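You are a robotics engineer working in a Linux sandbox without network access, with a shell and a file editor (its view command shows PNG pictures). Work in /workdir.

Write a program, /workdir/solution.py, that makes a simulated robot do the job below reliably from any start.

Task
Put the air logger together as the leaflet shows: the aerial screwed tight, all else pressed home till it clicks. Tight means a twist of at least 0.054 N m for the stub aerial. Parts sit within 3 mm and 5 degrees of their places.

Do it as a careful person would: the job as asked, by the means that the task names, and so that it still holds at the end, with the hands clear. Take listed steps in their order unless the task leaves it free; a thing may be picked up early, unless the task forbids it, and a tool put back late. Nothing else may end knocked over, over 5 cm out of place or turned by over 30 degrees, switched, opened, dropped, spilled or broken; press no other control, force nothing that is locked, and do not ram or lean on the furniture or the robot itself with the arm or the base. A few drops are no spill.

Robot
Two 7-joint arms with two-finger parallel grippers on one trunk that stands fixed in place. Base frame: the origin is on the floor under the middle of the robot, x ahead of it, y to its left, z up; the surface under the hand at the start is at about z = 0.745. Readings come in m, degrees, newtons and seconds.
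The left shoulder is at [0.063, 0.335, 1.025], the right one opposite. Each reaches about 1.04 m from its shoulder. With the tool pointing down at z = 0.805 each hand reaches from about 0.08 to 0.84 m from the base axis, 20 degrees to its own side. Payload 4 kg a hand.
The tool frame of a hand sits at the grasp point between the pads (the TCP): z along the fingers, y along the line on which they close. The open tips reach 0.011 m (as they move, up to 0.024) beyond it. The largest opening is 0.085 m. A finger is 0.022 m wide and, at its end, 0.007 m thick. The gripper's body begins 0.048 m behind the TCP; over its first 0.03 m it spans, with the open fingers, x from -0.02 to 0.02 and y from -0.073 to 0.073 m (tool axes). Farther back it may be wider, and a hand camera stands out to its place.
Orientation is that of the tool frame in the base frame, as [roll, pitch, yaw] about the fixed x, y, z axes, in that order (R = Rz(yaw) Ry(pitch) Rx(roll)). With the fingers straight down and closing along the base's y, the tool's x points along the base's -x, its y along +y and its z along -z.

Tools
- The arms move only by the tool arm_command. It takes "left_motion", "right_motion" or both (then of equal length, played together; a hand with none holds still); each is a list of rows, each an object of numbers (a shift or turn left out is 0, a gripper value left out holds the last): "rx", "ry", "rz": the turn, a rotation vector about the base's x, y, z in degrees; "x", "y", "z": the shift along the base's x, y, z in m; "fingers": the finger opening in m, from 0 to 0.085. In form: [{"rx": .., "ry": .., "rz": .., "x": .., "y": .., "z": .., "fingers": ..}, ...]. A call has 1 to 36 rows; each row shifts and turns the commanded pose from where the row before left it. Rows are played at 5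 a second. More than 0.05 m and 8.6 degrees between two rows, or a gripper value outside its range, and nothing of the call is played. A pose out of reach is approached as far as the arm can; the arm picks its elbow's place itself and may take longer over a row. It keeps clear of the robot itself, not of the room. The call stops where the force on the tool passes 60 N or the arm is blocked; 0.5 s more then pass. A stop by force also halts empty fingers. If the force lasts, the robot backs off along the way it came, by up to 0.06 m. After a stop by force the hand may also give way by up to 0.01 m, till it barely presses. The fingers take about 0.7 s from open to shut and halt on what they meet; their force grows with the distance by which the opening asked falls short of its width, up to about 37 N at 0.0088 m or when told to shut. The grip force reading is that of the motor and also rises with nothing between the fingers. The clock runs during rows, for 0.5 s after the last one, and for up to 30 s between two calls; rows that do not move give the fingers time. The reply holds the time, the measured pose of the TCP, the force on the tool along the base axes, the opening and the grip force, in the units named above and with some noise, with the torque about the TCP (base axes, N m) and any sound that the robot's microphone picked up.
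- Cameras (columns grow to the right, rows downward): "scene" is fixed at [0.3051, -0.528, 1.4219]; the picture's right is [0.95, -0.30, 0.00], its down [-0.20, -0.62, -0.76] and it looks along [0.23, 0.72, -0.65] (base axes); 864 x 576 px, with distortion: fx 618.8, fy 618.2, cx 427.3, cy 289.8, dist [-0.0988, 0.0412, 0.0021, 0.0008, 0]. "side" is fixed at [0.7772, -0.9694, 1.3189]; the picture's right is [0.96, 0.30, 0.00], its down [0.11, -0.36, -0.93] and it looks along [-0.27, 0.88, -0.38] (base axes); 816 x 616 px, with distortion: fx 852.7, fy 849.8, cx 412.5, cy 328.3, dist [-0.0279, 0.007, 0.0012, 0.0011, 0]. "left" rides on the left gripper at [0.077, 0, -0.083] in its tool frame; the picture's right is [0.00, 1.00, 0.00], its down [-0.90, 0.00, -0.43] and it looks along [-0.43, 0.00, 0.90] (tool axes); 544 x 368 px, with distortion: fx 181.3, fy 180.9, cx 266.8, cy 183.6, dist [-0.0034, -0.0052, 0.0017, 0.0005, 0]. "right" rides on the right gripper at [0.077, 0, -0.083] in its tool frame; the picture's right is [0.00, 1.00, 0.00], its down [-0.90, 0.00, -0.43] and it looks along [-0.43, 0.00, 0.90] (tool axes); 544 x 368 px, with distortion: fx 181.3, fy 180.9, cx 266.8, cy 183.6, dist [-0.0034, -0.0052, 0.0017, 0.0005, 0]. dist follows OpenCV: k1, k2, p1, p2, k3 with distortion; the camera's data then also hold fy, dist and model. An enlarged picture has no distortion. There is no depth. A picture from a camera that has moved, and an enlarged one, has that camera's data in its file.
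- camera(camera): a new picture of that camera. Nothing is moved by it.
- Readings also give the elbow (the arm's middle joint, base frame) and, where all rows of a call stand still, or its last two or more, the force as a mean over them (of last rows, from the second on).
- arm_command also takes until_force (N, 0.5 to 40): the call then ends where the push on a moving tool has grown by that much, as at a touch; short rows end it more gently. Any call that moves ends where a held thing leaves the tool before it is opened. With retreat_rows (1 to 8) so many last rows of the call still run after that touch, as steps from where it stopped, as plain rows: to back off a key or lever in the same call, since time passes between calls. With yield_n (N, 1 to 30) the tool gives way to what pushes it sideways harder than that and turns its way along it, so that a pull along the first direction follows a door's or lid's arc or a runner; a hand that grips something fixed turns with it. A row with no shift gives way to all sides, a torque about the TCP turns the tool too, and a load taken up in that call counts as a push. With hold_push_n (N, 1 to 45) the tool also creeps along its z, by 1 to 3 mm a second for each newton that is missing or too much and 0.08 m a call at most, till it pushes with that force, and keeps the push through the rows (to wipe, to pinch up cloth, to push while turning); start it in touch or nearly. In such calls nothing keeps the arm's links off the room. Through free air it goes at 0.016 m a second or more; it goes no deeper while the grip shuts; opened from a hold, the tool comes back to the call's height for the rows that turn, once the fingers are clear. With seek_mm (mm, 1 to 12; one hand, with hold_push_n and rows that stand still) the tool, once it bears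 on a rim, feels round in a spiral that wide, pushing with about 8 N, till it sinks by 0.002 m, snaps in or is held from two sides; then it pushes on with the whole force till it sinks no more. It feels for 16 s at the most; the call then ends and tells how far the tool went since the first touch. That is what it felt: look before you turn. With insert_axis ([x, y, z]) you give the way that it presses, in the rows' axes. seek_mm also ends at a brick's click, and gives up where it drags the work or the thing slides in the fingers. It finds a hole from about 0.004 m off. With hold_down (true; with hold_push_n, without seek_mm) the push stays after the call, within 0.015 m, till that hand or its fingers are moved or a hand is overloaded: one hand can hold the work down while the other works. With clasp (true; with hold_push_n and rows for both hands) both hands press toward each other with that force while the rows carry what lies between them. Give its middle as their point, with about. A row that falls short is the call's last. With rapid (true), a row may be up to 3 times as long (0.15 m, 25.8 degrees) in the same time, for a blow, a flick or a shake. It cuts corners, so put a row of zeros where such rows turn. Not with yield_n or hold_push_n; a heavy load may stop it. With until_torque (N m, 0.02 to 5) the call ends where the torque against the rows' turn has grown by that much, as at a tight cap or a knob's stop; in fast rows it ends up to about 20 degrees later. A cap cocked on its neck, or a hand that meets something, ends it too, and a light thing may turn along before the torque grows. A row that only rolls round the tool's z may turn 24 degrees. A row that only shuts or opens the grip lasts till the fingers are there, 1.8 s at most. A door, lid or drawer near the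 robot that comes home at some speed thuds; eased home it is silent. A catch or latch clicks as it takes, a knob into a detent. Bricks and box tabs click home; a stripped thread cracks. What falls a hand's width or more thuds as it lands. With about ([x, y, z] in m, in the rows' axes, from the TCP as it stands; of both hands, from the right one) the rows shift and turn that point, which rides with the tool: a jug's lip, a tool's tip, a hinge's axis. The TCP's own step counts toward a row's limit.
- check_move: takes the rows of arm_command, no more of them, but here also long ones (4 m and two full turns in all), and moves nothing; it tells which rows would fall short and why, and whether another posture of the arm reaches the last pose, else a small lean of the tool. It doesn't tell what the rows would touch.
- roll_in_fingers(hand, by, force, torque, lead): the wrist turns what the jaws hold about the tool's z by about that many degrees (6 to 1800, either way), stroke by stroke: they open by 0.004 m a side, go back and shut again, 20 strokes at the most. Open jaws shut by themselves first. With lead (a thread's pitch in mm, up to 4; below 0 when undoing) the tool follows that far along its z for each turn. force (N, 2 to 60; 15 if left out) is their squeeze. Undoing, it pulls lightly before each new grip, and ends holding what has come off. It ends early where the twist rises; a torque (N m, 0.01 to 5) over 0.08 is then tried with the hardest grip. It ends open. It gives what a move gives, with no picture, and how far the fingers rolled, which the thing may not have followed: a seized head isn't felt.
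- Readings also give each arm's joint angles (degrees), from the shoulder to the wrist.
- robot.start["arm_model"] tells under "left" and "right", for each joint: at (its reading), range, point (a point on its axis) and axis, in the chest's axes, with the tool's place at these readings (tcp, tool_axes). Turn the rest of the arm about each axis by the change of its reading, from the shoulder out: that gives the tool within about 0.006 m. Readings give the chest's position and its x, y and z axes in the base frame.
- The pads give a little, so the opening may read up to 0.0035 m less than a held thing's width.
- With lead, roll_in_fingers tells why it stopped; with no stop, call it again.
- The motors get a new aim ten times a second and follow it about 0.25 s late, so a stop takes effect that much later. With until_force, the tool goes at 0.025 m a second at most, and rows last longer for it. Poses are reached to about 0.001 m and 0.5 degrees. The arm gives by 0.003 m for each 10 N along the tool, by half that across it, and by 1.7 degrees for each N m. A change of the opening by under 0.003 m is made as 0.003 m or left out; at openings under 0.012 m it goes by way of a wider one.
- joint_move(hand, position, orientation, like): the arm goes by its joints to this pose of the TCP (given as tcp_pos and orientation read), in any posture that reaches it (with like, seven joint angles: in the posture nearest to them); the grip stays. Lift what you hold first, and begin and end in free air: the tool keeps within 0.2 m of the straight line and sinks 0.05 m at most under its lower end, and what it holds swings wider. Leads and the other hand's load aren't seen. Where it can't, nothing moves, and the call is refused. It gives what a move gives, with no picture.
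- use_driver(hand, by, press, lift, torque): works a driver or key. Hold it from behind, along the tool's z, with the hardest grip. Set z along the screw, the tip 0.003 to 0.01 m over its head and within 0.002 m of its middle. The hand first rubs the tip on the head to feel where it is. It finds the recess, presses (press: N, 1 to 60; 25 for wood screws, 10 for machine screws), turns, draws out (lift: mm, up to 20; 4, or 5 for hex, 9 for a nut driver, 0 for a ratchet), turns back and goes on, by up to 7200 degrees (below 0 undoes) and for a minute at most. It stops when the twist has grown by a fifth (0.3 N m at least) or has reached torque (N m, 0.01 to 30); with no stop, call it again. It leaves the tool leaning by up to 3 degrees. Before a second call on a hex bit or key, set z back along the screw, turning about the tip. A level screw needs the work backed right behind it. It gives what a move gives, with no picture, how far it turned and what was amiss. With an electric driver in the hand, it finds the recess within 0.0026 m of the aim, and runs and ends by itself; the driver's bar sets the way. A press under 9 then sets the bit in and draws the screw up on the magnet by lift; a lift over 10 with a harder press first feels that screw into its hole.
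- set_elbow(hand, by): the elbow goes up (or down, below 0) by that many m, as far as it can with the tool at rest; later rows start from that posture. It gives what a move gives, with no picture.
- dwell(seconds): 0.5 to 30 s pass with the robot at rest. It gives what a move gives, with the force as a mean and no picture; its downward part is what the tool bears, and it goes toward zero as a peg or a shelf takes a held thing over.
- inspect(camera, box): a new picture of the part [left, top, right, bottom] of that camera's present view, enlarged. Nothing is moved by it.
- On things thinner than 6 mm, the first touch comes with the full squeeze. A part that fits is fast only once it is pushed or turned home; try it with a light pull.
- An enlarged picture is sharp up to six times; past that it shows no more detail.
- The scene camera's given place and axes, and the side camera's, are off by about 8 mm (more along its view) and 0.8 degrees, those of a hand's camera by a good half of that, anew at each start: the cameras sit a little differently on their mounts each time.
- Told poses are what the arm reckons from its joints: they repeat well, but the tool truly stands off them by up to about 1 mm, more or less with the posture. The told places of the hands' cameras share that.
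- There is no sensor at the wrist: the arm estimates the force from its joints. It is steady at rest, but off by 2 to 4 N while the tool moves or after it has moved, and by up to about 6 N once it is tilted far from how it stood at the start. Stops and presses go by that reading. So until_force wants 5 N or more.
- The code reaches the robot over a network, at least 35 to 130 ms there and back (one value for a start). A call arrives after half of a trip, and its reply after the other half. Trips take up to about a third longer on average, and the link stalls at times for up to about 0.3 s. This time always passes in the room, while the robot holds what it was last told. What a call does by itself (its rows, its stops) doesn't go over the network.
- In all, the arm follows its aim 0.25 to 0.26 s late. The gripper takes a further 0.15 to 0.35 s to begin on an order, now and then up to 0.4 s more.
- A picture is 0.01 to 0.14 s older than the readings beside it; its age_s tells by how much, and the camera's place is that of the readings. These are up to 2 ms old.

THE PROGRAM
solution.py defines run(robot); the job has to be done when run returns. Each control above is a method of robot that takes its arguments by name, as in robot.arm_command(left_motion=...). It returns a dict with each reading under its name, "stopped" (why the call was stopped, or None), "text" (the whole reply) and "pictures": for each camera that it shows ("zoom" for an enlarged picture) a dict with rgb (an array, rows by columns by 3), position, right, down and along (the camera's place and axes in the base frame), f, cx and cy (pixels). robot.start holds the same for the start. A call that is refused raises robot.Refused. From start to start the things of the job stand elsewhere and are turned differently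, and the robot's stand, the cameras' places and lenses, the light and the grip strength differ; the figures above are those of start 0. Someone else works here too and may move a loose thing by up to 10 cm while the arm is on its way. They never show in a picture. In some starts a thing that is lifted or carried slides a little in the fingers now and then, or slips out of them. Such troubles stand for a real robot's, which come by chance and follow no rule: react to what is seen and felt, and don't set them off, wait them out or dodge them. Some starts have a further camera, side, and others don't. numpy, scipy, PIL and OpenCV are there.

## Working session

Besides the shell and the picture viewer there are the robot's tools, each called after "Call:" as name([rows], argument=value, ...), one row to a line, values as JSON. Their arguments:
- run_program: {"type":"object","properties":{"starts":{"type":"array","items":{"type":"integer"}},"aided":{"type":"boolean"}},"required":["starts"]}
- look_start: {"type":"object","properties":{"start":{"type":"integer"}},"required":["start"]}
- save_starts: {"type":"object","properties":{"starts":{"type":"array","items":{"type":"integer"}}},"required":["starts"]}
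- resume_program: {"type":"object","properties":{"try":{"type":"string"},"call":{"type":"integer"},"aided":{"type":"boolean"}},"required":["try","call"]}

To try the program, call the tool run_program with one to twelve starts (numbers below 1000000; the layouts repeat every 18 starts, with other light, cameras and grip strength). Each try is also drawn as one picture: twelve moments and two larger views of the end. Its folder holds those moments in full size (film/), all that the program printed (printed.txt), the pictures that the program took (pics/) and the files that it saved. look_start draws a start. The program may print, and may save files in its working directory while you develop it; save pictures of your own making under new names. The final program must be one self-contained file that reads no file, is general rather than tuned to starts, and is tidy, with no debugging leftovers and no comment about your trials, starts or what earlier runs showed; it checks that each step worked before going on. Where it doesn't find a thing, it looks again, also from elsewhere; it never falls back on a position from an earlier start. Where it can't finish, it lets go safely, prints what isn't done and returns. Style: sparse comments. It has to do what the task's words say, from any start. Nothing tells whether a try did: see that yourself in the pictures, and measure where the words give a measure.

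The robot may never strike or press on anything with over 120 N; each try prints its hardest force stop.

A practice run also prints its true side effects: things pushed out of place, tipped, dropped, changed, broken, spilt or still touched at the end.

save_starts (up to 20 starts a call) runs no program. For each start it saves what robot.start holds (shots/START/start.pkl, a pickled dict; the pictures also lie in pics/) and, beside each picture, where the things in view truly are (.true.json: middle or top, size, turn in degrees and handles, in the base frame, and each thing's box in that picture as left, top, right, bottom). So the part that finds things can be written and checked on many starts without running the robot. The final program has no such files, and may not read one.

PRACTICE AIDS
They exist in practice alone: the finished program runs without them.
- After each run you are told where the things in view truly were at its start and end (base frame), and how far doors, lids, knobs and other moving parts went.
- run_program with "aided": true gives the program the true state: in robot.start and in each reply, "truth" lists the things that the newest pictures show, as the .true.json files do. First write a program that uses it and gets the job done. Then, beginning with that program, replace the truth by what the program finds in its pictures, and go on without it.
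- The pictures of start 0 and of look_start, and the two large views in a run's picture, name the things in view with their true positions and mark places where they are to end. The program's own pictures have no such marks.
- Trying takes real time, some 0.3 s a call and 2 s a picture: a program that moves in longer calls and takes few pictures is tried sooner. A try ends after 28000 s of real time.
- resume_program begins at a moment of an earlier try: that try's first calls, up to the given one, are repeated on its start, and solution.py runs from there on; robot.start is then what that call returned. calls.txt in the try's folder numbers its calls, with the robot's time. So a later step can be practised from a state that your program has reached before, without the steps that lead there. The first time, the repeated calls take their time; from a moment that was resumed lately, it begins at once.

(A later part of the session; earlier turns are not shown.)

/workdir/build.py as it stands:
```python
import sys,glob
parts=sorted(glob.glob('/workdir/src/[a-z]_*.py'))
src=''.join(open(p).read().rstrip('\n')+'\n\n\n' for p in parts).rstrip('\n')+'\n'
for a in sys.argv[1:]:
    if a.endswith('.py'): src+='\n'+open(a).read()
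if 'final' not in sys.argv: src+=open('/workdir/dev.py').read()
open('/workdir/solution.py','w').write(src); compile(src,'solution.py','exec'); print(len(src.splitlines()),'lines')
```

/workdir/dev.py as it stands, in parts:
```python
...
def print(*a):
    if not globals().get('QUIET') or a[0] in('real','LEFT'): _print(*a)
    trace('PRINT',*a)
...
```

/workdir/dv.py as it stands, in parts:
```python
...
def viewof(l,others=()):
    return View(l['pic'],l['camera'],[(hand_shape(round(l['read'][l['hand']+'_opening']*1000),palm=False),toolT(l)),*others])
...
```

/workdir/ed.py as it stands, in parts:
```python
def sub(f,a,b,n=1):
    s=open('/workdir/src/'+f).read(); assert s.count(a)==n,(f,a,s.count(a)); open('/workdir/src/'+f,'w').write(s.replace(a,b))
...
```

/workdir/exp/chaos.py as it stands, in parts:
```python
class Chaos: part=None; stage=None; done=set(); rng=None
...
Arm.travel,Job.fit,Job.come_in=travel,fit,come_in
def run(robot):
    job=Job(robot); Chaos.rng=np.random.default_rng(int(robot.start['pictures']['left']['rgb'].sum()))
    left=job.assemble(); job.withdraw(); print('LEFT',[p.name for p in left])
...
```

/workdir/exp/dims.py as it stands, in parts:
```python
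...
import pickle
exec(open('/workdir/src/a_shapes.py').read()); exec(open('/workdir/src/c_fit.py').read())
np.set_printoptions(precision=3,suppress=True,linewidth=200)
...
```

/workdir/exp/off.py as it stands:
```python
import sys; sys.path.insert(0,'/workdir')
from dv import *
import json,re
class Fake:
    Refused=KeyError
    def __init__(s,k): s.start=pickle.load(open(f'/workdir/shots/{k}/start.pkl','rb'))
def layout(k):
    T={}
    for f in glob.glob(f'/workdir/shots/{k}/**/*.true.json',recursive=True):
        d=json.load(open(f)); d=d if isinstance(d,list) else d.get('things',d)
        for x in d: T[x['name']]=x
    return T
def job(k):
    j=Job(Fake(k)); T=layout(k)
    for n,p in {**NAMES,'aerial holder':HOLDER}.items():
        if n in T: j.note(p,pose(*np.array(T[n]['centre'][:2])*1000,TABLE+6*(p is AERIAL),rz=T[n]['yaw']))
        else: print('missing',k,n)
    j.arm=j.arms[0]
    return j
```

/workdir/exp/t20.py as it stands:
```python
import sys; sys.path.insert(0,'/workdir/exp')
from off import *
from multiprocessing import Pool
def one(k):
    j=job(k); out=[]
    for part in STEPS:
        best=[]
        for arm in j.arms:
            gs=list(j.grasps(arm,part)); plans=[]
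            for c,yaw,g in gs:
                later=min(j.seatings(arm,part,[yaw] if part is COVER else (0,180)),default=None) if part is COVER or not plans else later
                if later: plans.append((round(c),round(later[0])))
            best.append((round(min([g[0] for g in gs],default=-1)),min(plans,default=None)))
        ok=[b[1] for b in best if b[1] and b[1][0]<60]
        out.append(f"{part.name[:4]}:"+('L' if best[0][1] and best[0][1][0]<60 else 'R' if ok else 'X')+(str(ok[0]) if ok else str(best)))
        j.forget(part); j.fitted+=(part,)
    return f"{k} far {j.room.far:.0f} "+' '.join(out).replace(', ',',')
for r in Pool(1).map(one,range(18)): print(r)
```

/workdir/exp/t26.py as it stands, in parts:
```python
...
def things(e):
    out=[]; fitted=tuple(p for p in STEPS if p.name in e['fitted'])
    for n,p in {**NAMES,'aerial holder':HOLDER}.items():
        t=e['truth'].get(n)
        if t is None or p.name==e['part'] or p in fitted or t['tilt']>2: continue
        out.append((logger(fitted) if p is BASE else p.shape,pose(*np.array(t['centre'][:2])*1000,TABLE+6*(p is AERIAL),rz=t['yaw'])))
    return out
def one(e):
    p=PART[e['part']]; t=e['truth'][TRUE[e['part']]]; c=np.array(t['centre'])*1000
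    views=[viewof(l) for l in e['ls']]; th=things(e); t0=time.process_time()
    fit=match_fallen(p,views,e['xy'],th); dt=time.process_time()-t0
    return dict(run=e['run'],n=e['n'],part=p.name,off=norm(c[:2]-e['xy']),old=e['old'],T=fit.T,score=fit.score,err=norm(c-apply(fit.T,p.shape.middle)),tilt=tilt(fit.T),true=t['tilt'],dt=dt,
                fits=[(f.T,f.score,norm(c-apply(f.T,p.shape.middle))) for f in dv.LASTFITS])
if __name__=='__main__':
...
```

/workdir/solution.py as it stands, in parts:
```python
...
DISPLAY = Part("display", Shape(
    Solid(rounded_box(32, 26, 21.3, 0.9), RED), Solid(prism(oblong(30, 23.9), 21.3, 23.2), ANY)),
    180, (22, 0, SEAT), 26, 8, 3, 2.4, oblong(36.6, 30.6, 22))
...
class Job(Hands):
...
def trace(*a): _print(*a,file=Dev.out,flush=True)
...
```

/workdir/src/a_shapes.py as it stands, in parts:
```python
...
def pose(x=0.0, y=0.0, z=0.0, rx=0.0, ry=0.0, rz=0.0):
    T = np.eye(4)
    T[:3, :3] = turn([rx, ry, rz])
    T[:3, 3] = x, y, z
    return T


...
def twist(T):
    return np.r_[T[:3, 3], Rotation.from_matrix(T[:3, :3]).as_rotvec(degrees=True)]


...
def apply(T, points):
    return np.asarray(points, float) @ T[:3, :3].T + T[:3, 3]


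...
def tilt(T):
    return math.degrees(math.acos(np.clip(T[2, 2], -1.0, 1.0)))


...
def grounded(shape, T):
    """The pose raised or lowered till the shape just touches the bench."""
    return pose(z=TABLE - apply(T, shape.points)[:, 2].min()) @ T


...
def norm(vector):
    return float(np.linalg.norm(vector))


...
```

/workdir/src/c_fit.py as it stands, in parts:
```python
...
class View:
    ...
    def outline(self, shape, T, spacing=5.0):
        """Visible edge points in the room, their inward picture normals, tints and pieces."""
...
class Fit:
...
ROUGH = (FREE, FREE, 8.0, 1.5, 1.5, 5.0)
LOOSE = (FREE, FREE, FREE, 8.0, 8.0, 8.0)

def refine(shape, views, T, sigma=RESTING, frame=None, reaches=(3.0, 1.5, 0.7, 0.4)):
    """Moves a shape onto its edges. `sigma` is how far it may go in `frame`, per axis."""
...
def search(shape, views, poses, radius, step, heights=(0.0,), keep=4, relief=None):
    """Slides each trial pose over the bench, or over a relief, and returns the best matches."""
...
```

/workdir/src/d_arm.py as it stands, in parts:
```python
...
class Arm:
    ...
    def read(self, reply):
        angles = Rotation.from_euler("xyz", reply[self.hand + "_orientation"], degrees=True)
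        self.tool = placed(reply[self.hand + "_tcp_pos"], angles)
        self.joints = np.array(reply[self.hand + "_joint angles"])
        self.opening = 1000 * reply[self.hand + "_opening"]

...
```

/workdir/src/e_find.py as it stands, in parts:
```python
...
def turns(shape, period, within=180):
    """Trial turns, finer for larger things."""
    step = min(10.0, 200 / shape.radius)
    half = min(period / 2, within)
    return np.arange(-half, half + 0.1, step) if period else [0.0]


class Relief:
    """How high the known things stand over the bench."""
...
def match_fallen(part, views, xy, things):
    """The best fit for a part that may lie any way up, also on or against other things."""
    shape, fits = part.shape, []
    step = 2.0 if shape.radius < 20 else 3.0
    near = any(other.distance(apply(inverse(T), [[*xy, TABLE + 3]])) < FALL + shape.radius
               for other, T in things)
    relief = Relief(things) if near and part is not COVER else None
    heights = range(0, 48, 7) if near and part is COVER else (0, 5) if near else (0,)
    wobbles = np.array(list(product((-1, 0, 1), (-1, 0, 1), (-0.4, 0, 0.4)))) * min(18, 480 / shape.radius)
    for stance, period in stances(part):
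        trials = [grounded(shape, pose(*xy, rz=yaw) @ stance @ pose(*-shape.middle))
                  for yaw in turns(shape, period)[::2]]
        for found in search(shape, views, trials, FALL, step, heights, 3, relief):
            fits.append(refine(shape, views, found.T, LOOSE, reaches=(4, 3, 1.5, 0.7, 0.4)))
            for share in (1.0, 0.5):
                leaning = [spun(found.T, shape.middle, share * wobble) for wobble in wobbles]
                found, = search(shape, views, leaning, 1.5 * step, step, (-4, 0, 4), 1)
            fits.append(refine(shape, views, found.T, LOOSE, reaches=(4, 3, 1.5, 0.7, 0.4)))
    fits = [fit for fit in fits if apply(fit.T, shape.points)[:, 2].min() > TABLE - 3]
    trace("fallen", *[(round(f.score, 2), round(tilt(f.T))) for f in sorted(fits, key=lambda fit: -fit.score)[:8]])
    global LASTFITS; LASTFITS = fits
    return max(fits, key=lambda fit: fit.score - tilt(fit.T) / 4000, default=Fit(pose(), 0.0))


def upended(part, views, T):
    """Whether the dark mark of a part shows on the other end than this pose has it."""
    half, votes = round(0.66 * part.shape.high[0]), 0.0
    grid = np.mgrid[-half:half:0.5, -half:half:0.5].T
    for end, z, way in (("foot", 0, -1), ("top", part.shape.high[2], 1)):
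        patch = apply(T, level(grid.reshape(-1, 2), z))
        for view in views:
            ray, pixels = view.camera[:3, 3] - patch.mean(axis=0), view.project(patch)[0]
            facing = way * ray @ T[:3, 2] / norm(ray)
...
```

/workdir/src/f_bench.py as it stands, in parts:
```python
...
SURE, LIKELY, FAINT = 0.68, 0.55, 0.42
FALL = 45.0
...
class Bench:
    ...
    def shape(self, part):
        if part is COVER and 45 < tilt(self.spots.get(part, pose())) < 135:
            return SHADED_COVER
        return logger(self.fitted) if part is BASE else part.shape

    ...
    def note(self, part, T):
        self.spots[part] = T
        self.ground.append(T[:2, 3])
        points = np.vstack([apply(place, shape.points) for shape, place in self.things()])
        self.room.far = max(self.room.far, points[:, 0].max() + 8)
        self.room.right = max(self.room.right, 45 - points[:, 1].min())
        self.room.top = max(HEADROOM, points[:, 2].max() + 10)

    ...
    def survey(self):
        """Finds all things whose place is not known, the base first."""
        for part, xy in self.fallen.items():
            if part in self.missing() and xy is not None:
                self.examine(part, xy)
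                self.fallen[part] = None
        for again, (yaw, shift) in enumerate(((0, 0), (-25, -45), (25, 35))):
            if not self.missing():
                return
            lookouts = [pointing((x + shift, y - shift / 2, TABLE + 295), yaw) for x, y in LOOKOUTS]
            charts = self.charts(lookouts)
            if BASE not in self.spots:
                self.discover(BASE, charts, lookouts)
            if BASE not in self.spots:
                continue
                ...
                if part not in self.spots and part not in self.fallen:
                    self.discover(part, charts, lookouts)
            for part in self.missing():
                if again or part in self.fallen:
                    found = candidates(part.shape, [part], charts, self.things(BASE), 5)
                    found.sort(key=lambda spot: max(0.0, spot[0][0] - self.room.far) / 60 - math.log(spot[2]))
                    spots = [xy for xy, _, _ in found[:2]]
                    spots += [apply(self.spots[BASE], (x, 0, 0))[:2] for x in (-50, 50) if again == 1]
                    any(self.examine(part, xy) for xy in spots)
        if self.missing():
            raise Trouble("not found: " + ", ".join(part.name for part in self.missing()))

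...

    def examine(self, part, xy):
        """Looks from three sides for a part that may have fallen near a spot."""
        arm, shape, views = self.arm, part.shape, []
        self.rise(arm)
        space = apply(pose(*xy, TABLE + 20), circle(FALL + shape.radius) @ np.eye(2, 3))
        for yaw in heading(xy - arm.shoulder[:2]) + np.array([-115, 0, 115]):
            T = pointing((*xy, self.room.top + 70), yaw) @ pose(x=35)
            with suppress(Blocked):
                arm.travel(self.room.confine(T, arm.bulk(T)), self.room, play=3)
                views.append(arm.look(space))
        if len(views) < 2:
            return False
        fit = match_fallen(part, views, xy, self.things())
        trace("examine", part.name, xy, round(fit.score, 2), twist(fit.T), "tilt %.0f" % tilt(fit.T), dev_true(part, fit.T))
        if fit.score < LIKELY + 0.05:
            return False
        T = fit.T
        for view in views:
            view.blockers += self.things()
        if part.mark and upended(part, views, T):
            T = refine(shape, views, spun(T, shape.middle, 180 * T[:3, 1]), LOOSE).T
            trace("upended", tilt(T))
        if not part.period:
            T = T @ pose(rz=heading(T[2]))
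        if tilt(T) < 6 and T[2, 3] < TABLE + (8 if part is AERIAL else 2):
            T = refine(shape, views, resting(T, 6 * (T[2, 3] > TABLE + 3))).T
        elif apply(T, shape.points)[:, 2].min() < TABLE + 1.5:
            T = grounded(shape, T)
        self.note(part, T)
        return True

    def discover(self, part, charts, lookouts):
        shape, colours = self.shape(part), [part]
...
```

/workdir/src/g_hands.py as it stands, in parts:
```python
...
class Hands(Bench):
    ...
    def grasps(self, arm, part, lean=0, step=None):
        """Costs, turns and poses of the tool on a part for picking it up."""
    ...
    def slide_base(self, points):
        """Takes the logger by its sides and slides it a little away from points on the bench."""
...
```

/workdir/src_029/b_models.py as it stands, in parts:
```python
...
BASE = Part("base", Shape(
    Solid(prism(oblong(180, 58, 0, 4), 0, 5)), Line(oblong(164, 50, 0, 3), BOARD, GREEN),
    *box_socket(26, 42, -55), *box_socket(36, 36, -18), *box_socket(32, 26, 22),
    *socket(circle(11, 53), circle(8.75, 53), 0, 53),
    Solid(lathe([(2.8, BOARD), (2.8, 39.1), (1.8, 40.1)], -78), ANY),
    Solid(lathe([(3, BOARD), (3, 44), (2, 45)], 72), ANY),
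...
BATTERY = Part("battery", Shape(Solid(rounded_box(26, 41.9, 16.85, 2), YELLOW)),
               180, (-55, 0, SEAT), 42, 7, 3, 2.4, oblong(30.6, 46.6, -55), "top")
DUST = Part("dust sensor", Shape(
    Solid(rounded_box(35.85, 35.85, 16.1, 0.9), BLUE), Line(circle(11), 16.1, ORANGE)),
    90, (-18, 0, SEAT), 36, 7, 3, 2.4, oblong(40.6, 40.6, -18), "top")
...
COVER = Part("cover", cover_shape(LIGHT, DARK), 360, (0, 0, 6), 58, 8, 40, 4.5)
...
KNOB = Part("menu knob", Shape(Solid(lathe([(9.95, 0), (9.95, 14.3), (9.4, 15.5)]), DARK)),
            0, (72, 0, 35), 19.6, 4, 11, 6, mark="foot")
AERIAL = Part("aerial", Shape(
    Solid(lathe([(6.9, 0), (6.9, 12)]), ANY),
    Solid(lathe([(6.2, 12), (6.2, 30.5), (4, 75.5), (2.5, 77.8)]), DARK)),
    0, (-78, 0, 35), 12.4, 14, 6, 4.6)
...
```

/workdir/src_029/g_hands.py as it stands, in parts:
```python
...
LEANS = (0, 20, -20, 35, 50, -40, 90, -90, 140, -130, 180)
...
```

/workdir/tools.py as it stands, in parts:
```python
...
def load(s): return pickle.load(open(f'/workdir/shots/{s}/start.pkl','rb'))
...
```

```bash
cd /workdir; for i in $(seq 40); do [ -f exp/r0.pkl -a -f exp/r1.pkl ] && break; sleep 10; done; timeout 170 python exp/t28.py
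```

```text
battery 33 dt 7
   score true lowest [0.71 0.77 0.79 0.82 0.86 0.87 0.87] false highest [0.37 0.24]
   a true lowest [0.79 0.85 0.87 0.87 0.88 0.9  0.92] false highest [0.4  0.24]
   b true lowest [0.79 0.85 0.87 0.87 0.89 0.9  0.92] false highest [0.4  0.24]
   missed []
   tilt []
dust sensor 34 dt 5
   score true lowest [0.74 0.74 0.75 0.77 0.78 0.85 0.85] false highest [0.33]
   a true lowest [0.83 0.84 0.87 0.87 0.88 0.88 0.9 ] false highest [0.3]
   b true lowest [0.84 0.84 0.87 0.87 0.88 0.88 0.92] false highest [0.3]
   missed []
   tilt []
display 33 dt 8
   score true lowest [0.64 0.69 0.7  0.75 0.76 0.77 0.78] false highest [0.4  0.39 0.23]
   a true lowest [0.79 0.82 0.85 0.86 0.86 0.87 0.87] false highest [0.41 0.38 0.22]
   b true lowest [0.79 0.85 0.86 0.86 0.87 0.87 0.87] false highest [0.43 0.39 0.22]
   missed []
   tilt []
gas sensor 45 dt 8
   score true lowest [0.53 0.56 0.58 0.58 0.61 0.67 0.68] false highest [0.5  0.49 0.41 0.4  0.4  0.4 ]
   a true lowest [0.6  0.62 0.62 0.72 0.73 0.75 0.76] false highest [0.49 0.49 0.43 0.42 0.41 0.4 ]
   b true lowest [0.6  0.62 0.62 0.72 0.73 0.75 0.76] false highest [0.49 0.49 0.41 0.4  0.4  0.4 ]
   missed []
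   tilt [('029_start0', 217, 91, 99, np.float64(0.62))]
cover 76 dt 37
   score true lowest [0.87 0.9  0.9  0.91 0.92 0.93 0.94] false highest [0.57 0.49 0.49 0.48 0.45 0.44]
   a true lowest [0.9  0.9  0.91 0.91 0.93 0.94 0.94] false highest [0.57 0.49 0.49 0.49 0.45 0.44]
   b true lowest [0.9  0.9  0.91 0.91 0.93 0.94 0.94] false highest [0.57 0.49 0.49 0.49 0.46 0.45]
   missed []
   tilt []
inlet cap 40 dt 8
   score true lowest [0.53 0.55 0.55 0.56 0.56 0.56 0.56] false highest [0.31 0.27 0.26 0.26 0.26 0.24]
   a true lowest [0.68 0.72 0.73 0.73 0.77 0.78 0.79] false highest [0.32 0.31 0.31 0.28 0.27 0.26]
   b true lowest [0.68 0.73 0.78 0.79 0.79 0.79 0.8 ] false highest [0.31 0.3  0.3  0.26 0.26 0.25]
   missed []
   tilt []
menu knob 21 dt 4
   score true lowest [0.51 0.57 0.59 0.7  0.79 0.86 0.87] false highest [0.42 0.34 0.3  0.26 0.21 0.17]
   a true lowest [0.64 0.77 0.87 0.9  0.92 0.92 0.95] false highest [0.44 0.39 0.33 0.32 0.24 0.17]
   b true lowest [0.64 0.76 0.9  0.92 0.92 0.92 0.95] false highest [0.44 0.33 0.32 0.29 0.24 0.17]
   missed []
   tilt []
aerial 34 dt 12
   score true lowest [0.59 0.66 0.68 0.71 0.74 0.77 0.78] false highest [0.52 0.52 0.51 0.5  0.49 0.49]
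   a true lowest [0.69 0.72 0.73 0.75 0.8  0.82 0.82] false highest [0.51 0.5  0.49 0.49 0.48 0.47]
   b true lowest [0.69 0.72 0.73 0.78 0.8  0.82 0.82] false highest [0.5  0.47 0.46 0.44 0.42 0.42]
   missed [('029_start4', 624, 11, 93, 0.63, 0.49)]
   tilt []
```

```bash
cd /workdir; cat > exp/t29.py <<'E'
import sys; sys.path.insert(0,'/workdir/exp')
from t26 import *
D=[e for e in pickle.load(open('exp/fallen.pkl','rb')) if e['part']=='aerial']
pickle.dump(D,open('exp/fallen_aerial.pkl','wb'))
for e in D:
    t=e['truth']['stub aerial']; c=np.array(t['centre'])*1000
    if norm(c[:2]-e['xy'])>45 or t['tilt']<80 or t['tilt']>100: continue
    views=[viewof(l) for l in e['ls']]; shape=AERIAL.shape; rel=Relief(things(e)); out=[]
    for skip,step in ((2,3.0),(1,3.0),(2,4.0)):
        trials=[grounded(shape,pose(*e['xy'],rz=yaw)@pose(ry=93)@pose(*-shape.middle)) for yaw in turns(shape,360)[::skip]]
        out.append(' '.join('%.2f%s'%(f.score,'*' if norm(apply(f.T,shape.middle)-c)<6 else '') for f in search(shape,views,trials,FALL,step,(0,5),6,rel)))
    print(e['run'],e['n'],' | '.join(out))
E
python exp/t29.py
```

```text
026_start14 459 0.64* 0.63* 0.60* 0.54* 0.51* 0.44* | 0.66* 0.64* 0.63* 0.61* 0.60* 0.55* | 0.68* 0.66* 0.63* 0.56* 0.54* 0.50
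028_start14 572 0.66* 0.61* 0.61* 0.54* 0.50* 0.43 | 0.71* 0.66* 0.61* 0.61* 0.59* 0.55* | 0.67* 0.66* 0.65* 0.56* 0.52* 0.49
028_start3 540 0.78* 0.55* 0.52* 0.51* 0.51* 0.51* | 0.78* 0.66* 0.65* 0.58* 0.55* 0.52* | 0.67* 0.59* 0.57* 0.55* 0.54* 0.54*
029_start0 515 0.71* 0.60* 0.59* 0.55* 0.53* 0.51* | 0.74* 0.71* 0.63* 0.60* 0.59* 0.59* | 0.72* 0.62* 0.61* 0.60* 0.56* 0.53
029_start4 525 0.66* 0.56* 0.55* 0.51 0.46 0.46 | 0.69* 0.66* 0.56* 0.55* 0.53* 0.52* | 0.68* 0.59* 0.58* 0.56 0.48 0.47*
029_start4 554 0.60* 0.50* 0.49* 0.45 0.42* 0.40 | 0.61* 0.60* 0.53* 0.51* 0.50* 0.49* | 0.59* 0.52* 0.52* 0.48 0.44* 0.42
029_start4 624 0.67* 0.49* 0.49* 0.48* 0.46* 0.45 | 0.67* 0.60* 0.59* 0.51 0.49* 0.49* | 0.64* 0.52 0.50* 0.49* 0.49* 0.47
```

```bash
cd /workdir; python - <<'E'
from ed import *
sub('e_find.py','''step, (-4, 0, 4), 1)
            fits.append(refine(shape, views, found.T, LOOSE, reaches=(4, 3, 1.5, 0.7, 0.4)))
''','''step, (-4, 0, 4), 1)
            fits.append(refine(shape, views, found.T, LOOSE, reaches=(2, 1.5, 1.0, 0.7, 0.4)))
''')
sub('e_find.py','''    global LASTFITS; LASTFITS = fits
    return max(fits, key=lambda fit: fit.score - tilt(fit.T) / 4000, default=Fit(pose(), 0.0))
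''','''    global LASTFITS; LASTFITS = fits
    fits = [Fit(fit.T, agreement(shape, views, fit.T))
            for fit in sorted(fits, key=lambda fit: -fit.score)[:8]]
    return max(fits, key=lambda fit: fit.score - tilt(fit.T) / 4000, default=Fit(pose(), 0.0))


def agreement(shape, views, T):
    """A pose's score in views that may each be a little off."""
    counts = np.array([len(view.outline(shape, T)[0]) for view in views])
    scores = [refine(shape, [view], T, NEARLY, reaches=(0.8, 0.4)).score for view in views]
    return float(counts @ scores / max(counts.sum(), 1))
''')
sub('c_fit.py','''LOOSE = (''','''NEARLY = (0.7, 0.7, 0.7, 0.1, 0.1, 0.1)
LOOSE = (''')
sub('f_bench.py','''        if fit.score < LIKELY + 0.05:
''','''        if fit.score < (SURE if part is COVER else LIKELY):
''')
E
rm exp/r?.pkl; (python exp/t26.py 0 "aerial,gas sensor" &  python exp/t26.py 1 "aerial,gas sensor"; wait); python exp/t28.py
```

```text
gas sensor 45 dt 7
   score true lowest [0.6  0.61 0.64 0.72 0.72 0.75 0.76] false highest [0.5  0.5  0.43 0.43 0.42 0.4 ]
   a true lowest [0.6  0.61 0.64 0.72 0.72 0.75 0.76] false highest [0.5  0.5  0.43 0.43 0.42 0.4 ]
   b true lowest [0.6  0.61 0.64 0.72 0.72 0.75 0.76] false highest [0.5  0.5  0.43 0.43 0.41 0.4 ]
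   missed []
   tilt [('029_start0', 217, 91, 99, np.float64(0.64))]
aerial 34 dt 10
   score true lowest [0.68 0.72 0.73 0.73 0.76 0.8  0.82] false highest [0.63 0.53 0.52 0.52 0.51 0.5 ]
   a true lowest [0.68 0.72 0.73 0.73 0.76 0.8  0.82] false highest [0.63 0.53 0.52 0.52 0.51 0.5 ]
   b true lowest [0.68 0.72 0.73 0.78 0.78 0.8  0.82] false highest [0.63 0.53 0.49 0.46 0.45 0.44]
   missed []
   tilt []
```

```bash
cd /workdir; python - <<'E'
from ed import *
sub('f_bench.py','''                self.examine(part, xy)
                self.fallen[part] = None
''','''                self.locate(part, [xy])
                self.fallen[part] = None
''')
sub('f_bench.py','''                    any(self.examine(part, xy) for xy in spots)
''','''                    self.locate(part, spots)
''')
sub('f_bench.py','''    def examine(self, part, xy):
''','''    def locate(self, part, spots):
        """Notes where a part lies, by the best of its fits near these spots."""
        best = Fit(None, SURE if part is COVER else LIKELY)
        for xy in spots:
            best = max(best, self.examine(part, xy), key=lambda fit: fit.score)
            if best.score > SURE:
                break
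        if best.T is not None:
            self.note(part, best.T)

    def examine(self, part, xy):
''')
sub('f_bench.py','''        if len(views) < 2:
            return False
''','''        if len(views) < 2:
            return Fit(None, 0.0)
''')
sub('f_bench.py','''        if fit.score < (SURE if part is COVER else LIKELY):
            return False
''','''        if fit.score < LIKELY:
            return fit
''')
sub('f_bench.py','''        self.note(part, T)
        return True

    def discover(''','''        return Fit(T, fit.score)

    def discover(''')
sub('e_find.py','''    global LASTFITS; LASTFITS = fits
''','')
E
sed -i 's/for f in dv.LASTFITS/for f in []/' exp/t26.py
python - <<'E'
import pickle
R=pickle.load(open('/workdir/exp/R.pkl','rb'))
for r in R.values():
    if r['part']=='aerial' and r['err']>=4 and r['score']>0.5: print({k:v for k,v in r.items() if k not in('fits','T')})
E
timeout 550 python exp/t20.py
```

```text
{'run': '029_start4', 'n': 680, 'part': 'aerial', 'off': 141.7872265050699, 'old': 0.51, 'score': 0.5182222222222223, 'err': 115.19281273910134, 'tilt': 90.81927359596173, 'true': 93, 'dt': 10.901600596000009, 'a': np.float64(0.5182222222222223), 'b': np.float64(0.3900134952766532)}
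{'run': '029_start6', 'n': 71, 'part': 'aerial', 'off': 149.01342221424215, 'old': 0.51, 'score': 0.5100227076971262, 'err': 194.23141552708637, 'tilt': 90.3355271995521, 'true': 0, 'dt': 10.821208927999976, 'a': np.float64(0.5100227076971263), 'b': np.float64(0.4266629427919751)}
{'run': '029_start4', 'n': 674, 'part': 'aerial', 'off': 51.96336497956995, 'old': 0.45, 'score': 0.5173887266910523, 'err': 87.86409918676256, 'tilt': 89.61749189124338, 'true': 93, 'dt': 10.570537566999974, 'a': np.float64(0.5173887266910522), 'b': np.float64(0.370987760401749)}
{'run': '029_start9', 'n': 494, 'part': 'aerial', 'off': 502.2847797813507, 'old': 0.49, 'score': 0.53125, 'err': 511.05851242988314, 'tilt': 150.19144076202565, 'true': 130, 'dt': 5.276767150000012, 'a': np.float64(0.53125), 'b': np.float64(0.53125)}
{'run': '029_start9', 'n': 520, 'part': 'aerial', 'off': 54.26636988043331, 'old': 0.31, 'score': 0.6321428571428571, 'err': 4.806823303863822, 'tilt': 130.3287896846951, 'true': 130, 'dt': 10.714928259999965, 'a': np.float64(0.6321428571428571), 'b': np.float64(0.6321428571428571)}
missing 7 aerial holder
missing 15 aerial holder
0 far 714 batt:L(1,-20) dust:L(1,-20) disp:L(3,-20) gas :L(1,-20) cove:L(1,0) inle:L(0,-20) menu:L(0,-20) aeri:L(1,-3)
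1 far 604 batt:L(2,-20) dust:L(1,-20) disp:L(2,-20) gas :L(0,-20) cove:L(2,174) inle:L(0,-20) menu:L(0,-20) aeri:L(2,-20)
2 far 660 batt:L(2,-20) dust:X[(-1,None),(-1,None)] disp:L(2,-20) gas :L(0,-20) cove:L(1,0) inle:L(0,-20) menu:L(0,-20) aeri:L(1,-20)
3 far 597 batt:L(1,-20) dust:L(1,-20) disp:L(2,-20) gas :L(0,-20) cove:L(1,0) inle:L(0,-20) menu:L(0,-20) aeri:L(2,-10)
4 far 656 batt:L(5,-20) dust:L(1,-20) disp:R(1,-20) gas :R(0,-20) cove:L(1,0) inle:L(0,-20) menu:R(0,-20) aeri:L(2,-2)
5 far 667 batt:L(1,-20) dust:L(1,-20) disp:L(1,-20) gas :L(0,-20) cove:L(1,0) inle:L(0,-20) menu:L(0,-20) aeri:L(2,-20)
6 far 683 batt:L(1,-20) dust:L(0,-20) disp:L(3,-20) gas :L(0,-20) cove:L(3,0) inle:X[(-1,None),(0,None)] menu:L(5,-20) aeri:L(1,10)
7 far 774 batt:L(2,-20) dust:L(1,-20) disp:L(0,-20) gas :L(0,-20) cove:L(2,0) inle:L(0,-20) menu:X[(-1,None),(-1,None)] aeri:L(0,7)
8 far 697 batt:L(1,-20) dust:L(1,-20) disp:L(1,-20) gas :L(0,-20) cove:L(2,0) inle:L(0,-20) menu:L(1,-20) aeri:L(2,-15)
9 far 560 batt:L(3,-20) dust:L(1,-20) disp:L(9,-20) gas :L(1,-20) cove:L(2,33) inle:L(0,-20) menu:L(1,-20) aeri:L(2,6)
10 far 665 batt:L(3,-20) dust:L(1,-20) disp:L(2,-20) gas :L(0,-20) cove:L(2,0) inle:L(1,-20) menu:L(1,-20) aeri:L(2,-20)
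11 far 646 batt:L(1,-20) dust:L(2,-20) disp:L(2,-20) gas :L(0,-20) cove:L(2,0) inle:L(0,-20) menu:L(0,-20) aeri:L(2,10)
12 far 662 batt:L(0,-20) dust:L(1,-20) disp:L(1,-20) gas :L(0,-20) cove:L(3,0) inle:L(0,-20) menu:L(1,-18) aeri:L(2,-20)
13 far 608 batt:L(3,-20) dust:L(1,-20) disp:L(3,-20) gas :L(0,-20) cove:L(1,0) inle:L(4,-20) menu:L(0,-20) aeri:L(2,6)
14 far 625 batt:X[(-1,None),(-1,None)] dust:L(0,-20) disp:L(3,-20) gas :L(0,-20) cove:L(1,0) inle:L(0,-20) menu:L(1,-20) aeri:L(2,-3)
15 far 645 batt:L(2,-20) dust:L(0,-20) disp:L(6,-20) gas :L(2,-20) cove:L(1,0) inle:L(0,-20) menu:L(0,-20) aeri:L(0,15)
16 far 561 batt:L(3,-20) dust:L(1,-20) disp:X[(-1,None),(-1,None)] gas :L(0,-20) cove:X[(-1,None),(136,(136,0))] inle:L(0,-20) menu:R(9,-9) aeri:L(2,-20)
17 far 567 batt:L(1,-20) dust:X[(-1,None),(62,(62,-20))] disp:L(0,-20) gas :L(0,-20) cove:L(18,0) inle:L(1,-20) menu:L(0,-20) aeri:L(2,-4)
```

```bash
cd /workdir; python - <<'E'
s=open('exp/off.py').read()
s=s.replace("    j.arm=j.arms[0]\n","    j.arm=j.arms[0]; j.room.wall={0:550,8:550,15:548,16:600}.get(k%18,496)-3\n")
open('exp/off.py','w').write(s)
E
sed -i 's/range(18))/[1,2,6,7,9,14,16,17])/' exp/t20.py; timeout 550 python exp/t20.py; python - <<'E'
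import sys; sys.path.insert(0,'/workdir/exp')
from off import *
for k,p in ((2,DUST),(14,BATTERY),(17,DUST),(1,COVER),(7,KNOB),(16,COVER)):
    j=job(k); print(k,p.name,twist(j.spots[p]),twist(j.spots[BASE]),[(lean,arm.hand,round(min([c for c,_,_ in j.grasps(arm,p,lean)],default=-1))) for lean in LEANS[:5] for arm in j.arms])
E
```

```text
1 far 604 batt:L(2,-20) dust:L(1,-20) disp:L(2,-20) gas :L(0,-20) cove:L(2,174) inle:L(0,-20) menu:L(0,-20) aeri:L(2,-20)
2 far 660 batt:L(2,-20) dust:X[(-1,None),(-1,None)] disp:L(2,-20) gas :L(0,-20) cove:L(1,0) inle:L(0,-20) menu:L(0,-20) aeri:L(1,-20)
6 far 683 batt:L(1,-20) dust:L(0,-20) disp:L(3,-20) gas :L(0,-20) cove:L(3,0) inle:X[(-1,None),(0,None)] menu:L(5,-20) aeri:L(1,10)
7 far 774 batt:L(2,-20) dust:L(1,-20) disp:L(0,-20) gas :L(0,-20) cove:L(2,0) inle:L(0,-20) menu:X[(-1,None),(-1,None)] aeri:L(0,-2)
9 far 560 batt:L(3,-20) dust:L(1,-20) disp:L(9,-20) gas :L(0,-20) cove:L(2,33) inle:L(0,-20) menu:L(1,-20) aeri:L(2,6)
14 far 625 batt:X[(-1,None),(-1,None)] dust:L(0,-20) disp:L(3,-20) gas :L(0,-20) cove:L(1,0) inle:L(0,-20) menu:L(1,-20) aeri:L(2,-3)
16 far 561 batt:L(3,-20) dust:L(1,-20) disp:L(0,-20) gas :L(0,-20) cove:X[(-1,None),(136,(136,0))] inle:L(0,-20) menu:R(9,-9) aeri:L(2,-20)
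17 far 567 batt:L(1,-20) dust:X[(-1,None),(62,(62,-20))] disp:L(0,-20) gas :L(0,-20) cove:L(18,0) inle:L(1,-20) menu:L(0,-20) aeri:L(2,-4)
2 dust sensor [471. 423. 745.   0.   0.  71.] [614. 249. 745.   0.   0.  84.] [(0, 'left', -1), (0, 'right', -1), (20, 'left', 12), (20, 'right', -1), (-20, 'left', 5), (-20, 'right', -1), (35, 'left', 5), (35, 'right', 0), (50, 'left', 5), (50, 'right', 112)]
14 battery [309. 356. 745.   0.   0. -67.] [534. 190. 745.   0.   0. -44.] [(0, 'left', -1), (0, 'right', -1), (20, 'left', 6), (20, 'right', 41), (-20, 'left', 5), (-20, 'right', 44), (35, 'left', 7), (35, 'right', 1), (50, 'left', 4), (50, 'right', 1)]
17 dust sensor [306. 245. 745.   0.   0. -39.] [ 386.  120.  745.   -0.   -0. -180.] [(0, 'left', -1), (0, 'right', 62), (20, 'left', 5), (20, 'right', 2), (-20, 'left', 1), (-20, 'right', 4), (35, 'left', 5), (35, 'right', 2), (50, 'left', 5), (50, 'right', 2)]
1 cover [292. 100. 745.   0.   0.   6.] [430.  78. 745.   0.   0.  90.] [(0, 'left', 2), (0, 'right', 2), (20, 'left', -1), (20, 'right', 4), (-20, 'left', 2), (-20, 'right', 2), (35, 'left', -1), (35, 'right', 32), (50, 'left', -1), (50, 'right', -1)]
missing 7 aerial holder
7 menu knob [709. -22. 745.   0.   0.  24.] [631. 363. 745.   0.   0. -26.] [(0, 'left', -1), (0, 'right', -1), (20, 'left', 0), (20, 'right', 0), (-20, 'left', 4), (-20, 'right', 3), (35, 'left', 0), (35, 'right', 0), (50, 'left', 0), (50, 'right', 1)]
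16 cover [308. 318. 745.   0.   0.   3.] [379. 166. 745.   0.   0.  90.] [(0, 'left', -1), (0, 'right', 136), (20, 'left', 7), (20, 'right', 200), (-20, 'left', 1), (-20, 'right', 201), (35, 'left', 6), (35, 'right', -1), (50, 'left', 163), (50, 'right', -1)]
```

```bash
cd /workdir; python - <<'E'
s=open('exp/chaos.py').read()
s=s.replace("def run(robot):","""_fetch=Job.fetch
def fetch(self,part):
    if part in (DISPLAY,KNOB) and (part,1) not in Chaos.done:
        Chaos.done.add((part,1)); side=Chaos.rng.choice([-1,1])
        trace('SLID',self.slide_base(apply(self.spots[BASE],[[x,side*32,1] for x in (-30,0,30)])))
    return _fetch(self,part)
Job.fetch=fetch
def run(robot):""")
open('exp/chaos.py','w').write(s)
E
python build.py exp/chaos.py; python -c "import ast;ast.parse(open('/workdir/solution.py').read())"; python -m pyflakes solution.py 2>/dev/null | head
```

```text
2016 lines
```

Call:
run_program(starts=[6,10,8,7,4,9], aided=true)

```text
start 6: the program ran to its end; ended at 1139 s after 596 calls; force stops 0; side effects: none; picture: runs/030_start6/film.png
truly, at the start (base frame, m): logger base middle [0.569, 0.143, 0.768], turned -91.0 degrees; battery pack middle [0.598, 0.335, 0.753], turned -161.0 degrees; dust sensor middle [0.503, 0.277, 0.753], turned 68.0 degrees; display module middle [0.457, 0.159, 0.757], turned 64.0 degrees; gas sensor middle [0.473, 0.082, 0.754], turned -50.0 degrees; logger cover middle [0.444, -0.13, 0.759], turned -127.0 degrees; inlet cap middle [0.604, -0.15, 0.753], turned -99.0 degrees; menu knob middle [0.665, 0.126, 0.753], turned 31.0 degrees; stub aerial middle [0.637, -0.04, 0.79], turned 57.0 degrees; aerial holder middle [0.637, -0.04, 0.752], turned -123.0 degrees; steel thumb nut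 middle [0.595, -0.458, 0.849], turned -90.0 degrees
truly, at the end (base frame, m): logger base middle [0.606, 0.118, 0.768], turned -94.0 degrees; battery pack middle [0.61, 0.173, 0.761], turned 86.0 degrees; dust sensor middle [0.608, 0.136, 0.761], turned -94.0 degrees; display module middle [0.605, 0.096, 0.764], turned -94.0 degrees; gas sensor middle [0.603, 0.065, 0.762], turned 84.0 degrees; logger cover middle [0.606, 0.118, 0.765], turned -94.0 degrees; inlet cap middle [0.608, 0.136, 0.782], turned 101.0 degrees; menu knob middle [0.601, 0.046, 0.788], turned 2.0 degrees; stub aerial middle [0.612, 0.196, 0.819], turned 108.0 degrees; air logger leaflet middle [0.87, 0.148, 0.878], turned -102.0 degrees; aerial holder middle [0.637, -0.04, 0.752], turned -123.0 degrees
LEFT []
real 1369 cpu 139 pictures 187

start 10: the program ran to its end; ended at 1251 s after 631 calls; force stops 0; side effects: none; picture: runs/030_start10/film.png
truly, at the start (base frame, m): logger base middle [0.532, 0.219, 0.768], turned 88.0 degrees; battery pack middle [0.419, 0.296, 0.753], turned -80.0 degrees; dust sensor middle [0.571, 0.376, 0.753], turned 40.0 degrees; display module middle [0.638, 0.299, 0.757], turned -121.0 degrees; gas sensor middle [0.359, 0.269, 0.754], turned 52.0 degrees; logger cover middle [0.353, 0.067, 0.759], turned -96.0 degrees; inlet cap middle [0.465, 0.106, 0.753], turned 64.0 degrees; menu knob middle [0.503, 0.031, 0.753], turned 160.0 degrees; stub aerial middle [0.593, -0.001, 0.79], turned 106.0 degrees; aerial holder middle [0.593, -0.001, 0.752], turned -74.0 degrees
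truly, at the end (base frame, m): logger base middle [0.531, 0.23, 0.768], turned 89.0 degrees; battery pack middle [0.53, 0.175, 0.761], turned 89.0 degrees; dust sensor middle [0.531, 0.212, 0.761], turned 179.0 degrees; display module middle [0.532, 0.252, 0.764], turned 89.0 degrees; gas sensor middle [0.533, 0.283, 0.762], turned -51.0 degrees; logger cover middle [0.531, 0.23, 0.765], turned 89.0 degrees; inlet cap middle [0.531, 0.212, 0.782], turned -145.0 degrees; menu knob middle [0.533, 0.302, 0.788], turned 73.0 degrees; stub aerial middle [0.529, 0.152, 0.819], turned 108.0 degrees; aerial holder middle [0.593, -0.001, 0.752], turned -74.0 degrees; air logger leaflet middle [0.783, 0.007, 0.878], turned -87.0 degrees; steel thumb nut middle [0.495, -0.458, 0.849], turned -90.0 degrees; fan guard middle [0.495, -0.5, 0.839], turned -90.0 degrees; dust filter middle [0.495, -0.5, 0.831], turned -90.0 degrees; fan shroud middle [0.495, -0.5, 0.822], turned -90.0 degrees; file server middle [0.495, -0.5, 0.797], turned -90.0 degrees
LEFT []
real 1616 cpu 189 pictures 197

start 8: the program ran to its end; ended at 2072 s after 1251 calls; force stops 0; side effects: none; picture: runs/030_start8/film.png
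truly, at the start (base frame, m): logger base middle [0.492, 0.198, 0.768], turned 162.0 degrees; battery pack middle [0.448, 0.377, 0.753], turned -142.0 degrees; dust sensor middle [0.478, 0.107, 0.753], turned -99.0 degrees; display module middle [0.669, 0.205, 0.757], turned 127.0 degrees; gas sensor middle [0.505, 0.288, 0.754], turned 131.0 degrees; logger cover middle [0.4, 0.0, 0.759], turned -96.0 degrees; inlet cap middle [0.54, 0.364, 0.753], turned -79.0 degrees; menu knob middle [0.673, 0.128, 0.753], turned -171.0 degrees; stub aerial middle [0.579, 0.012, 0.79], turned 101.0 degrees; aerial holder middle [0.579, 0.012, 0.752], turned -79.0 degrees
truly, at the end (base frame, m): logger base middle [0.478, 0.17, 0.768], turned 161.0 degrees; battery pack middle [0.53, 0.153, 0.761], turned 161.0 degrees; dust sensor middle [0.495, 0.165, 0.761], turned 71.0 degrees; display module middle [0.458, 0.178, 0.764], turned 161.0 degrees; gas sensor middle [0.428, 0.188, 0.762], turned 148.0 degrees; logger cover middle [0.478, 0.17, 0.765], turned 161.0 degrees; inlet cap middle [0.495, 0.165, 0.782], turned -39.0 degrees; menu knob middle [0.41, 0.194, 0.788], turned -127.0 degrees; stub aerial middle [0.439, 0.0, 0.751], turned -93.0 degrees; aerial holder middle [0.579, 0.012, 0.752], turned -79.0 degrees; steel thumb nut middle [0.545, -0.408, 0.849], turned -90.0 degrees; fan guard middle [0.545, -0.45, 0.839], turned -90.0 degrees; steel thumb nut middle [0.545, -0.492, 0.849], turned -90.0 degrees; dust filter middle [0.545, -0.45, 0.831], turned -90.0 degrees; fan shroud middle [0.545, -0.45, 0.822], turned -90.0 degrees; new fan middle [0.545, -0.45, 0.807], turned -90.0 degrees
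LEFT ['aerial']
real 2584 cpu 249 pictures 343

start 7: the program ran to its end; ended at 1143 s after 625 calls; force stops 0; side effects: none; picture: runs/030_start7/film.png
truly, at the start (base frame, m): logger base middle [0.631, 0.363, 0.768], turned -26.0 degrees; battery pack middle [0.464, 0.212, 0.753], turned -90.0 degrees; dust sensor middle [0.462, 0.321, 0.753], turned 21.0 degrees; display module middle [0.561, 0.202, 0.757], turned 155.0 degrees; gas sensor middle [0.577, 0.102, 0.754], turned -82.0 degrees; logger cover middle [0.724, 0.168, 0.759], turned 99.0 degrees; inlet cap middle [0.514, 0.078, 0.753], turned 7.0 degrees; menu knob middle [0.709, -0.022, 0.753], turned 24.0 degrees; stub aerial middle [0.586, -0.112, 0.79], turned 67.0 degrees; steel thumb nut middle [0.595, -0.542, 0.849], turned -90.0 degrees; fan guard middle [0.595, -0.5, 0.839], turned -90.0 degrees; steel thumb nut middle [0.595, -0.458, 0.849], turned -90.0 degrees; dust filter middle [0.595, -0.5, 0.831], turned -90.0 degrees; fan shroud middle [0.595, -0.5, 0.822], turned -90.0 degrees; new fan middle [0.595, -0.5, 0.807], turned -90.0 degrees; file server middle [0.595, -0.5, 0.797], turned -90.0 degrees
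truly, at the end (base frame, m): logger base middle [0.659, 0.362, 0.768], turned -28.0 degrees; battery pack middle [0.61, 0.387, 0.761], turned -28.0 degrees; dust sensor middle [0.643, 0.37, 0.761], turned -28.0 degrees; display module middle [0.678, 0.352, 0.764], turned 152.0 degrees; gas sensor middle [0.706, 0.337, 0.762], turned 95.0 degrees; logger cover middle [0.659, 0.362, 0.765], turned -27.0 degrees; inlet cap middle [0.643, 0.37, 0.782], turned 23.0 degrees; menu knob middle [0.722, 0.329, 0.788], turned 3.0 degrees; stub aerial middle [0.589, 0.398, 0.819], turned 138.0 degrees; steel thumb nut middle [0.595, -0.458, 0.849], turned -90.0 degrees; fan guard middle [0.595, -0.5, 0.839], turned -90.0 degrees; dust filter middle [0.595, -0.5, 0.831], turned -90.0 degrees; steel thumb nut middle [0.595, -0.542, 0.849], turned -90.0 degrees; fan shroud middle [0.595, -0.5, 0.822], turned -90.0 degrees; air logger leaflet middle [0.884, 0.098, 0.878], turned -89.0 degrees; new fan middle [0.595, -0.5, 0.807], turned -90.0 degrees
LEFT []
real 1462 cpu 124 pictures 186

start 4: the program ran to its end; ended at 2000 s after 1059 calls; force stops 0; side effects: none; picture: runs/030_start4/film.png
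truly, at the start (base frame, m): logger base middle [0.613, -0.099, 0.768], turned -86.0 degrees; battery pack middle [0.394, 0.379, 0.753], turned 48.0 degrees; dust sensor middle [0.379, 0.168, 0.753], turned -98.0 degrees; display module middle [0.451, 0.031, 0.757], turned -163.0 degrees; gas sensor middle [0.5, 0.106, 0.754], turned -26.0 degrees; logger cover middle [0.532, 0.223, 0.759], turned -173.0 degrees; inlet cap middle [0.544, 0.019, 0.753], turned -171.0 degrees; menu knob middle [0.346, 0.092, 0.753], turned -109.0 degrees; stub aerial middle [0.495, -0.093, 0.79], turned 78.0 degrees; steel thumb nut middle [0.495, -0.458, 0.849], turned -90.0 degrees; fan guard middle [0.495, -0.5, 0.839], turned -90.0 degrees; dust filter middle [0.495, -0.5, 0.831], turned -90.0 degrees; fan shroud middle [0.495, -0.5, 0.822], turned -90.0 degrees; aerial holder middle [0.495, -0.093, 0.752], turned -102.0 degrees; steel thumb nut middle [0.495, -0.542, 0.849], turned -90.0 degrees; file server middle [0.495, -0.5, 0.797], turned -90.0 degrees
truly, at the end (base frame, m): logger base middle [0.581, -0.1, 0.768], turned -85.0 degrees; battery pack middle [0.576, -0.045, 0.761], turned -85.0 degrees; dust sensor middle [0.579, -0.082, 0.761], turned -85.0 degrees; display module middle [0.582, -0.121, 0.764], turned 95.0 degrees; gas sensor middle [0.585, -0.152, 0.762], turned 17.0 degrees; logger cover middle [0.581, -0.1, 0.765], turned -85.0 degrees; inlet cap middle [0.579, -0.082, 0.782], turned 106.0 degrees; menu knob middle [0.586, -0.171, 0.788], turned -5.0 degrees; stub aerial middle [0.575, -0.022, 0.819], turned -62.0 degrees; aerial holder middle [0.494, -0.093, 0.752], turned -102.0 degrees; air logger leaflet middle [0.792, 0.095, 0.878], turned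 -83.0 degrees; dust filter middle [0.495, -0.5, 0.831], turned -90.0 degrees; fan shroud middle [0.495, -0.5, 0.822], turned -90.0 degrees; file server middle [0.495, -0.5, 0.797], turned -90.0 degrees; clogged fan middle [0.385, -0.67, 0.755], turned -90.0 degrees
LEFT []
real 2356 cpu 240 pictures 304

start 9: the program ran to its end; ended at 1129 s after 756 calls; force stops 0; side effects: none; picture: runs/030_start9/film.png
truly, at the start (base frame, m): logger base middle [0.47, 0.114, 0.768], turned -86.0 degrees; battery pack middle [0.451, 0.278, 0.753], turned 96.0 degrees; dust sensor middle [0.34, 0.192, 0.753], turned 43.0 degrees; display module middle [0.293, -0.018, 0.757], turned -81.0 degrees; gas sensor middle [0.503, 0.398, 0.754], turned 138.0 degrees; logger cover middle [0.376, 0.017, 0.759], turned 82.0 degrees; inlet cap middle [0.35, 0.28, 0.753], turned -81.0 degrees; menu knob middle [0.396, 0.151, 0.753], turned 98.0 degrees; stub aerial middle [0.494, -0.064, 0.79], turned 103.0 degrees; aerial holder middle [0.494, -0.064, 0.752], turned -77.0 degrees; air logger leaflet middle [0.729, 0.023, 0.878], turned -88.0 degrees
truly, at the end (base frame, m): logger base middle [0.459, 0.086, 0.768], turned -86.0 degrees; battery pack middle [0.455, 0.141, 0.761], turned 94.0 degrees; dust sensor middle [0.457, 0.104, 0.761], turned -176.0 degrees; display module middle [0.3, 0.047, 0.758], turned -180.0 degrees; gas sensor middle [0.503, 0.398, 0.754], turned 138.0 degrees; logger cover middle [0.376, 0.017, 0.759], turned 82.0 degrees; inlet cap middle [0.35, 0.28, 0.753], turned -81.0 degrees; menu knob middle [0.34, 0.18, 0.753], turned 145.0 degrees; stub aerial middle [0.494, -0.064, 0.79], turned 103.0 degrees; aerial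 holder middle [0.494, -0.064, 0.752], turned -77.0 degrees; steel thumb nut middle [0.495, -0.458, 0.849], turned -90.0 degrees; fan guard middle [0.495, -0.5, 0.839], turned -90.0 degrees; dust filter middle [0.495, -0.5, 0.831], turned -90.0 degrees; steel thumb nut middle [0.495, -0.542, 0.849], turned -90.0 degrees; fan shroud middle [0.495, -0.5, 0.822], turned -90.0 degrees; new fan middle [0.495, -0.5, 0.807], turned -90.0 degrees
LEFT ['display', 'gas sensor', 'cover', 'inlet cap', 'menu knob', 'aerial']
real 1420 cpu 142 pictures 221
```

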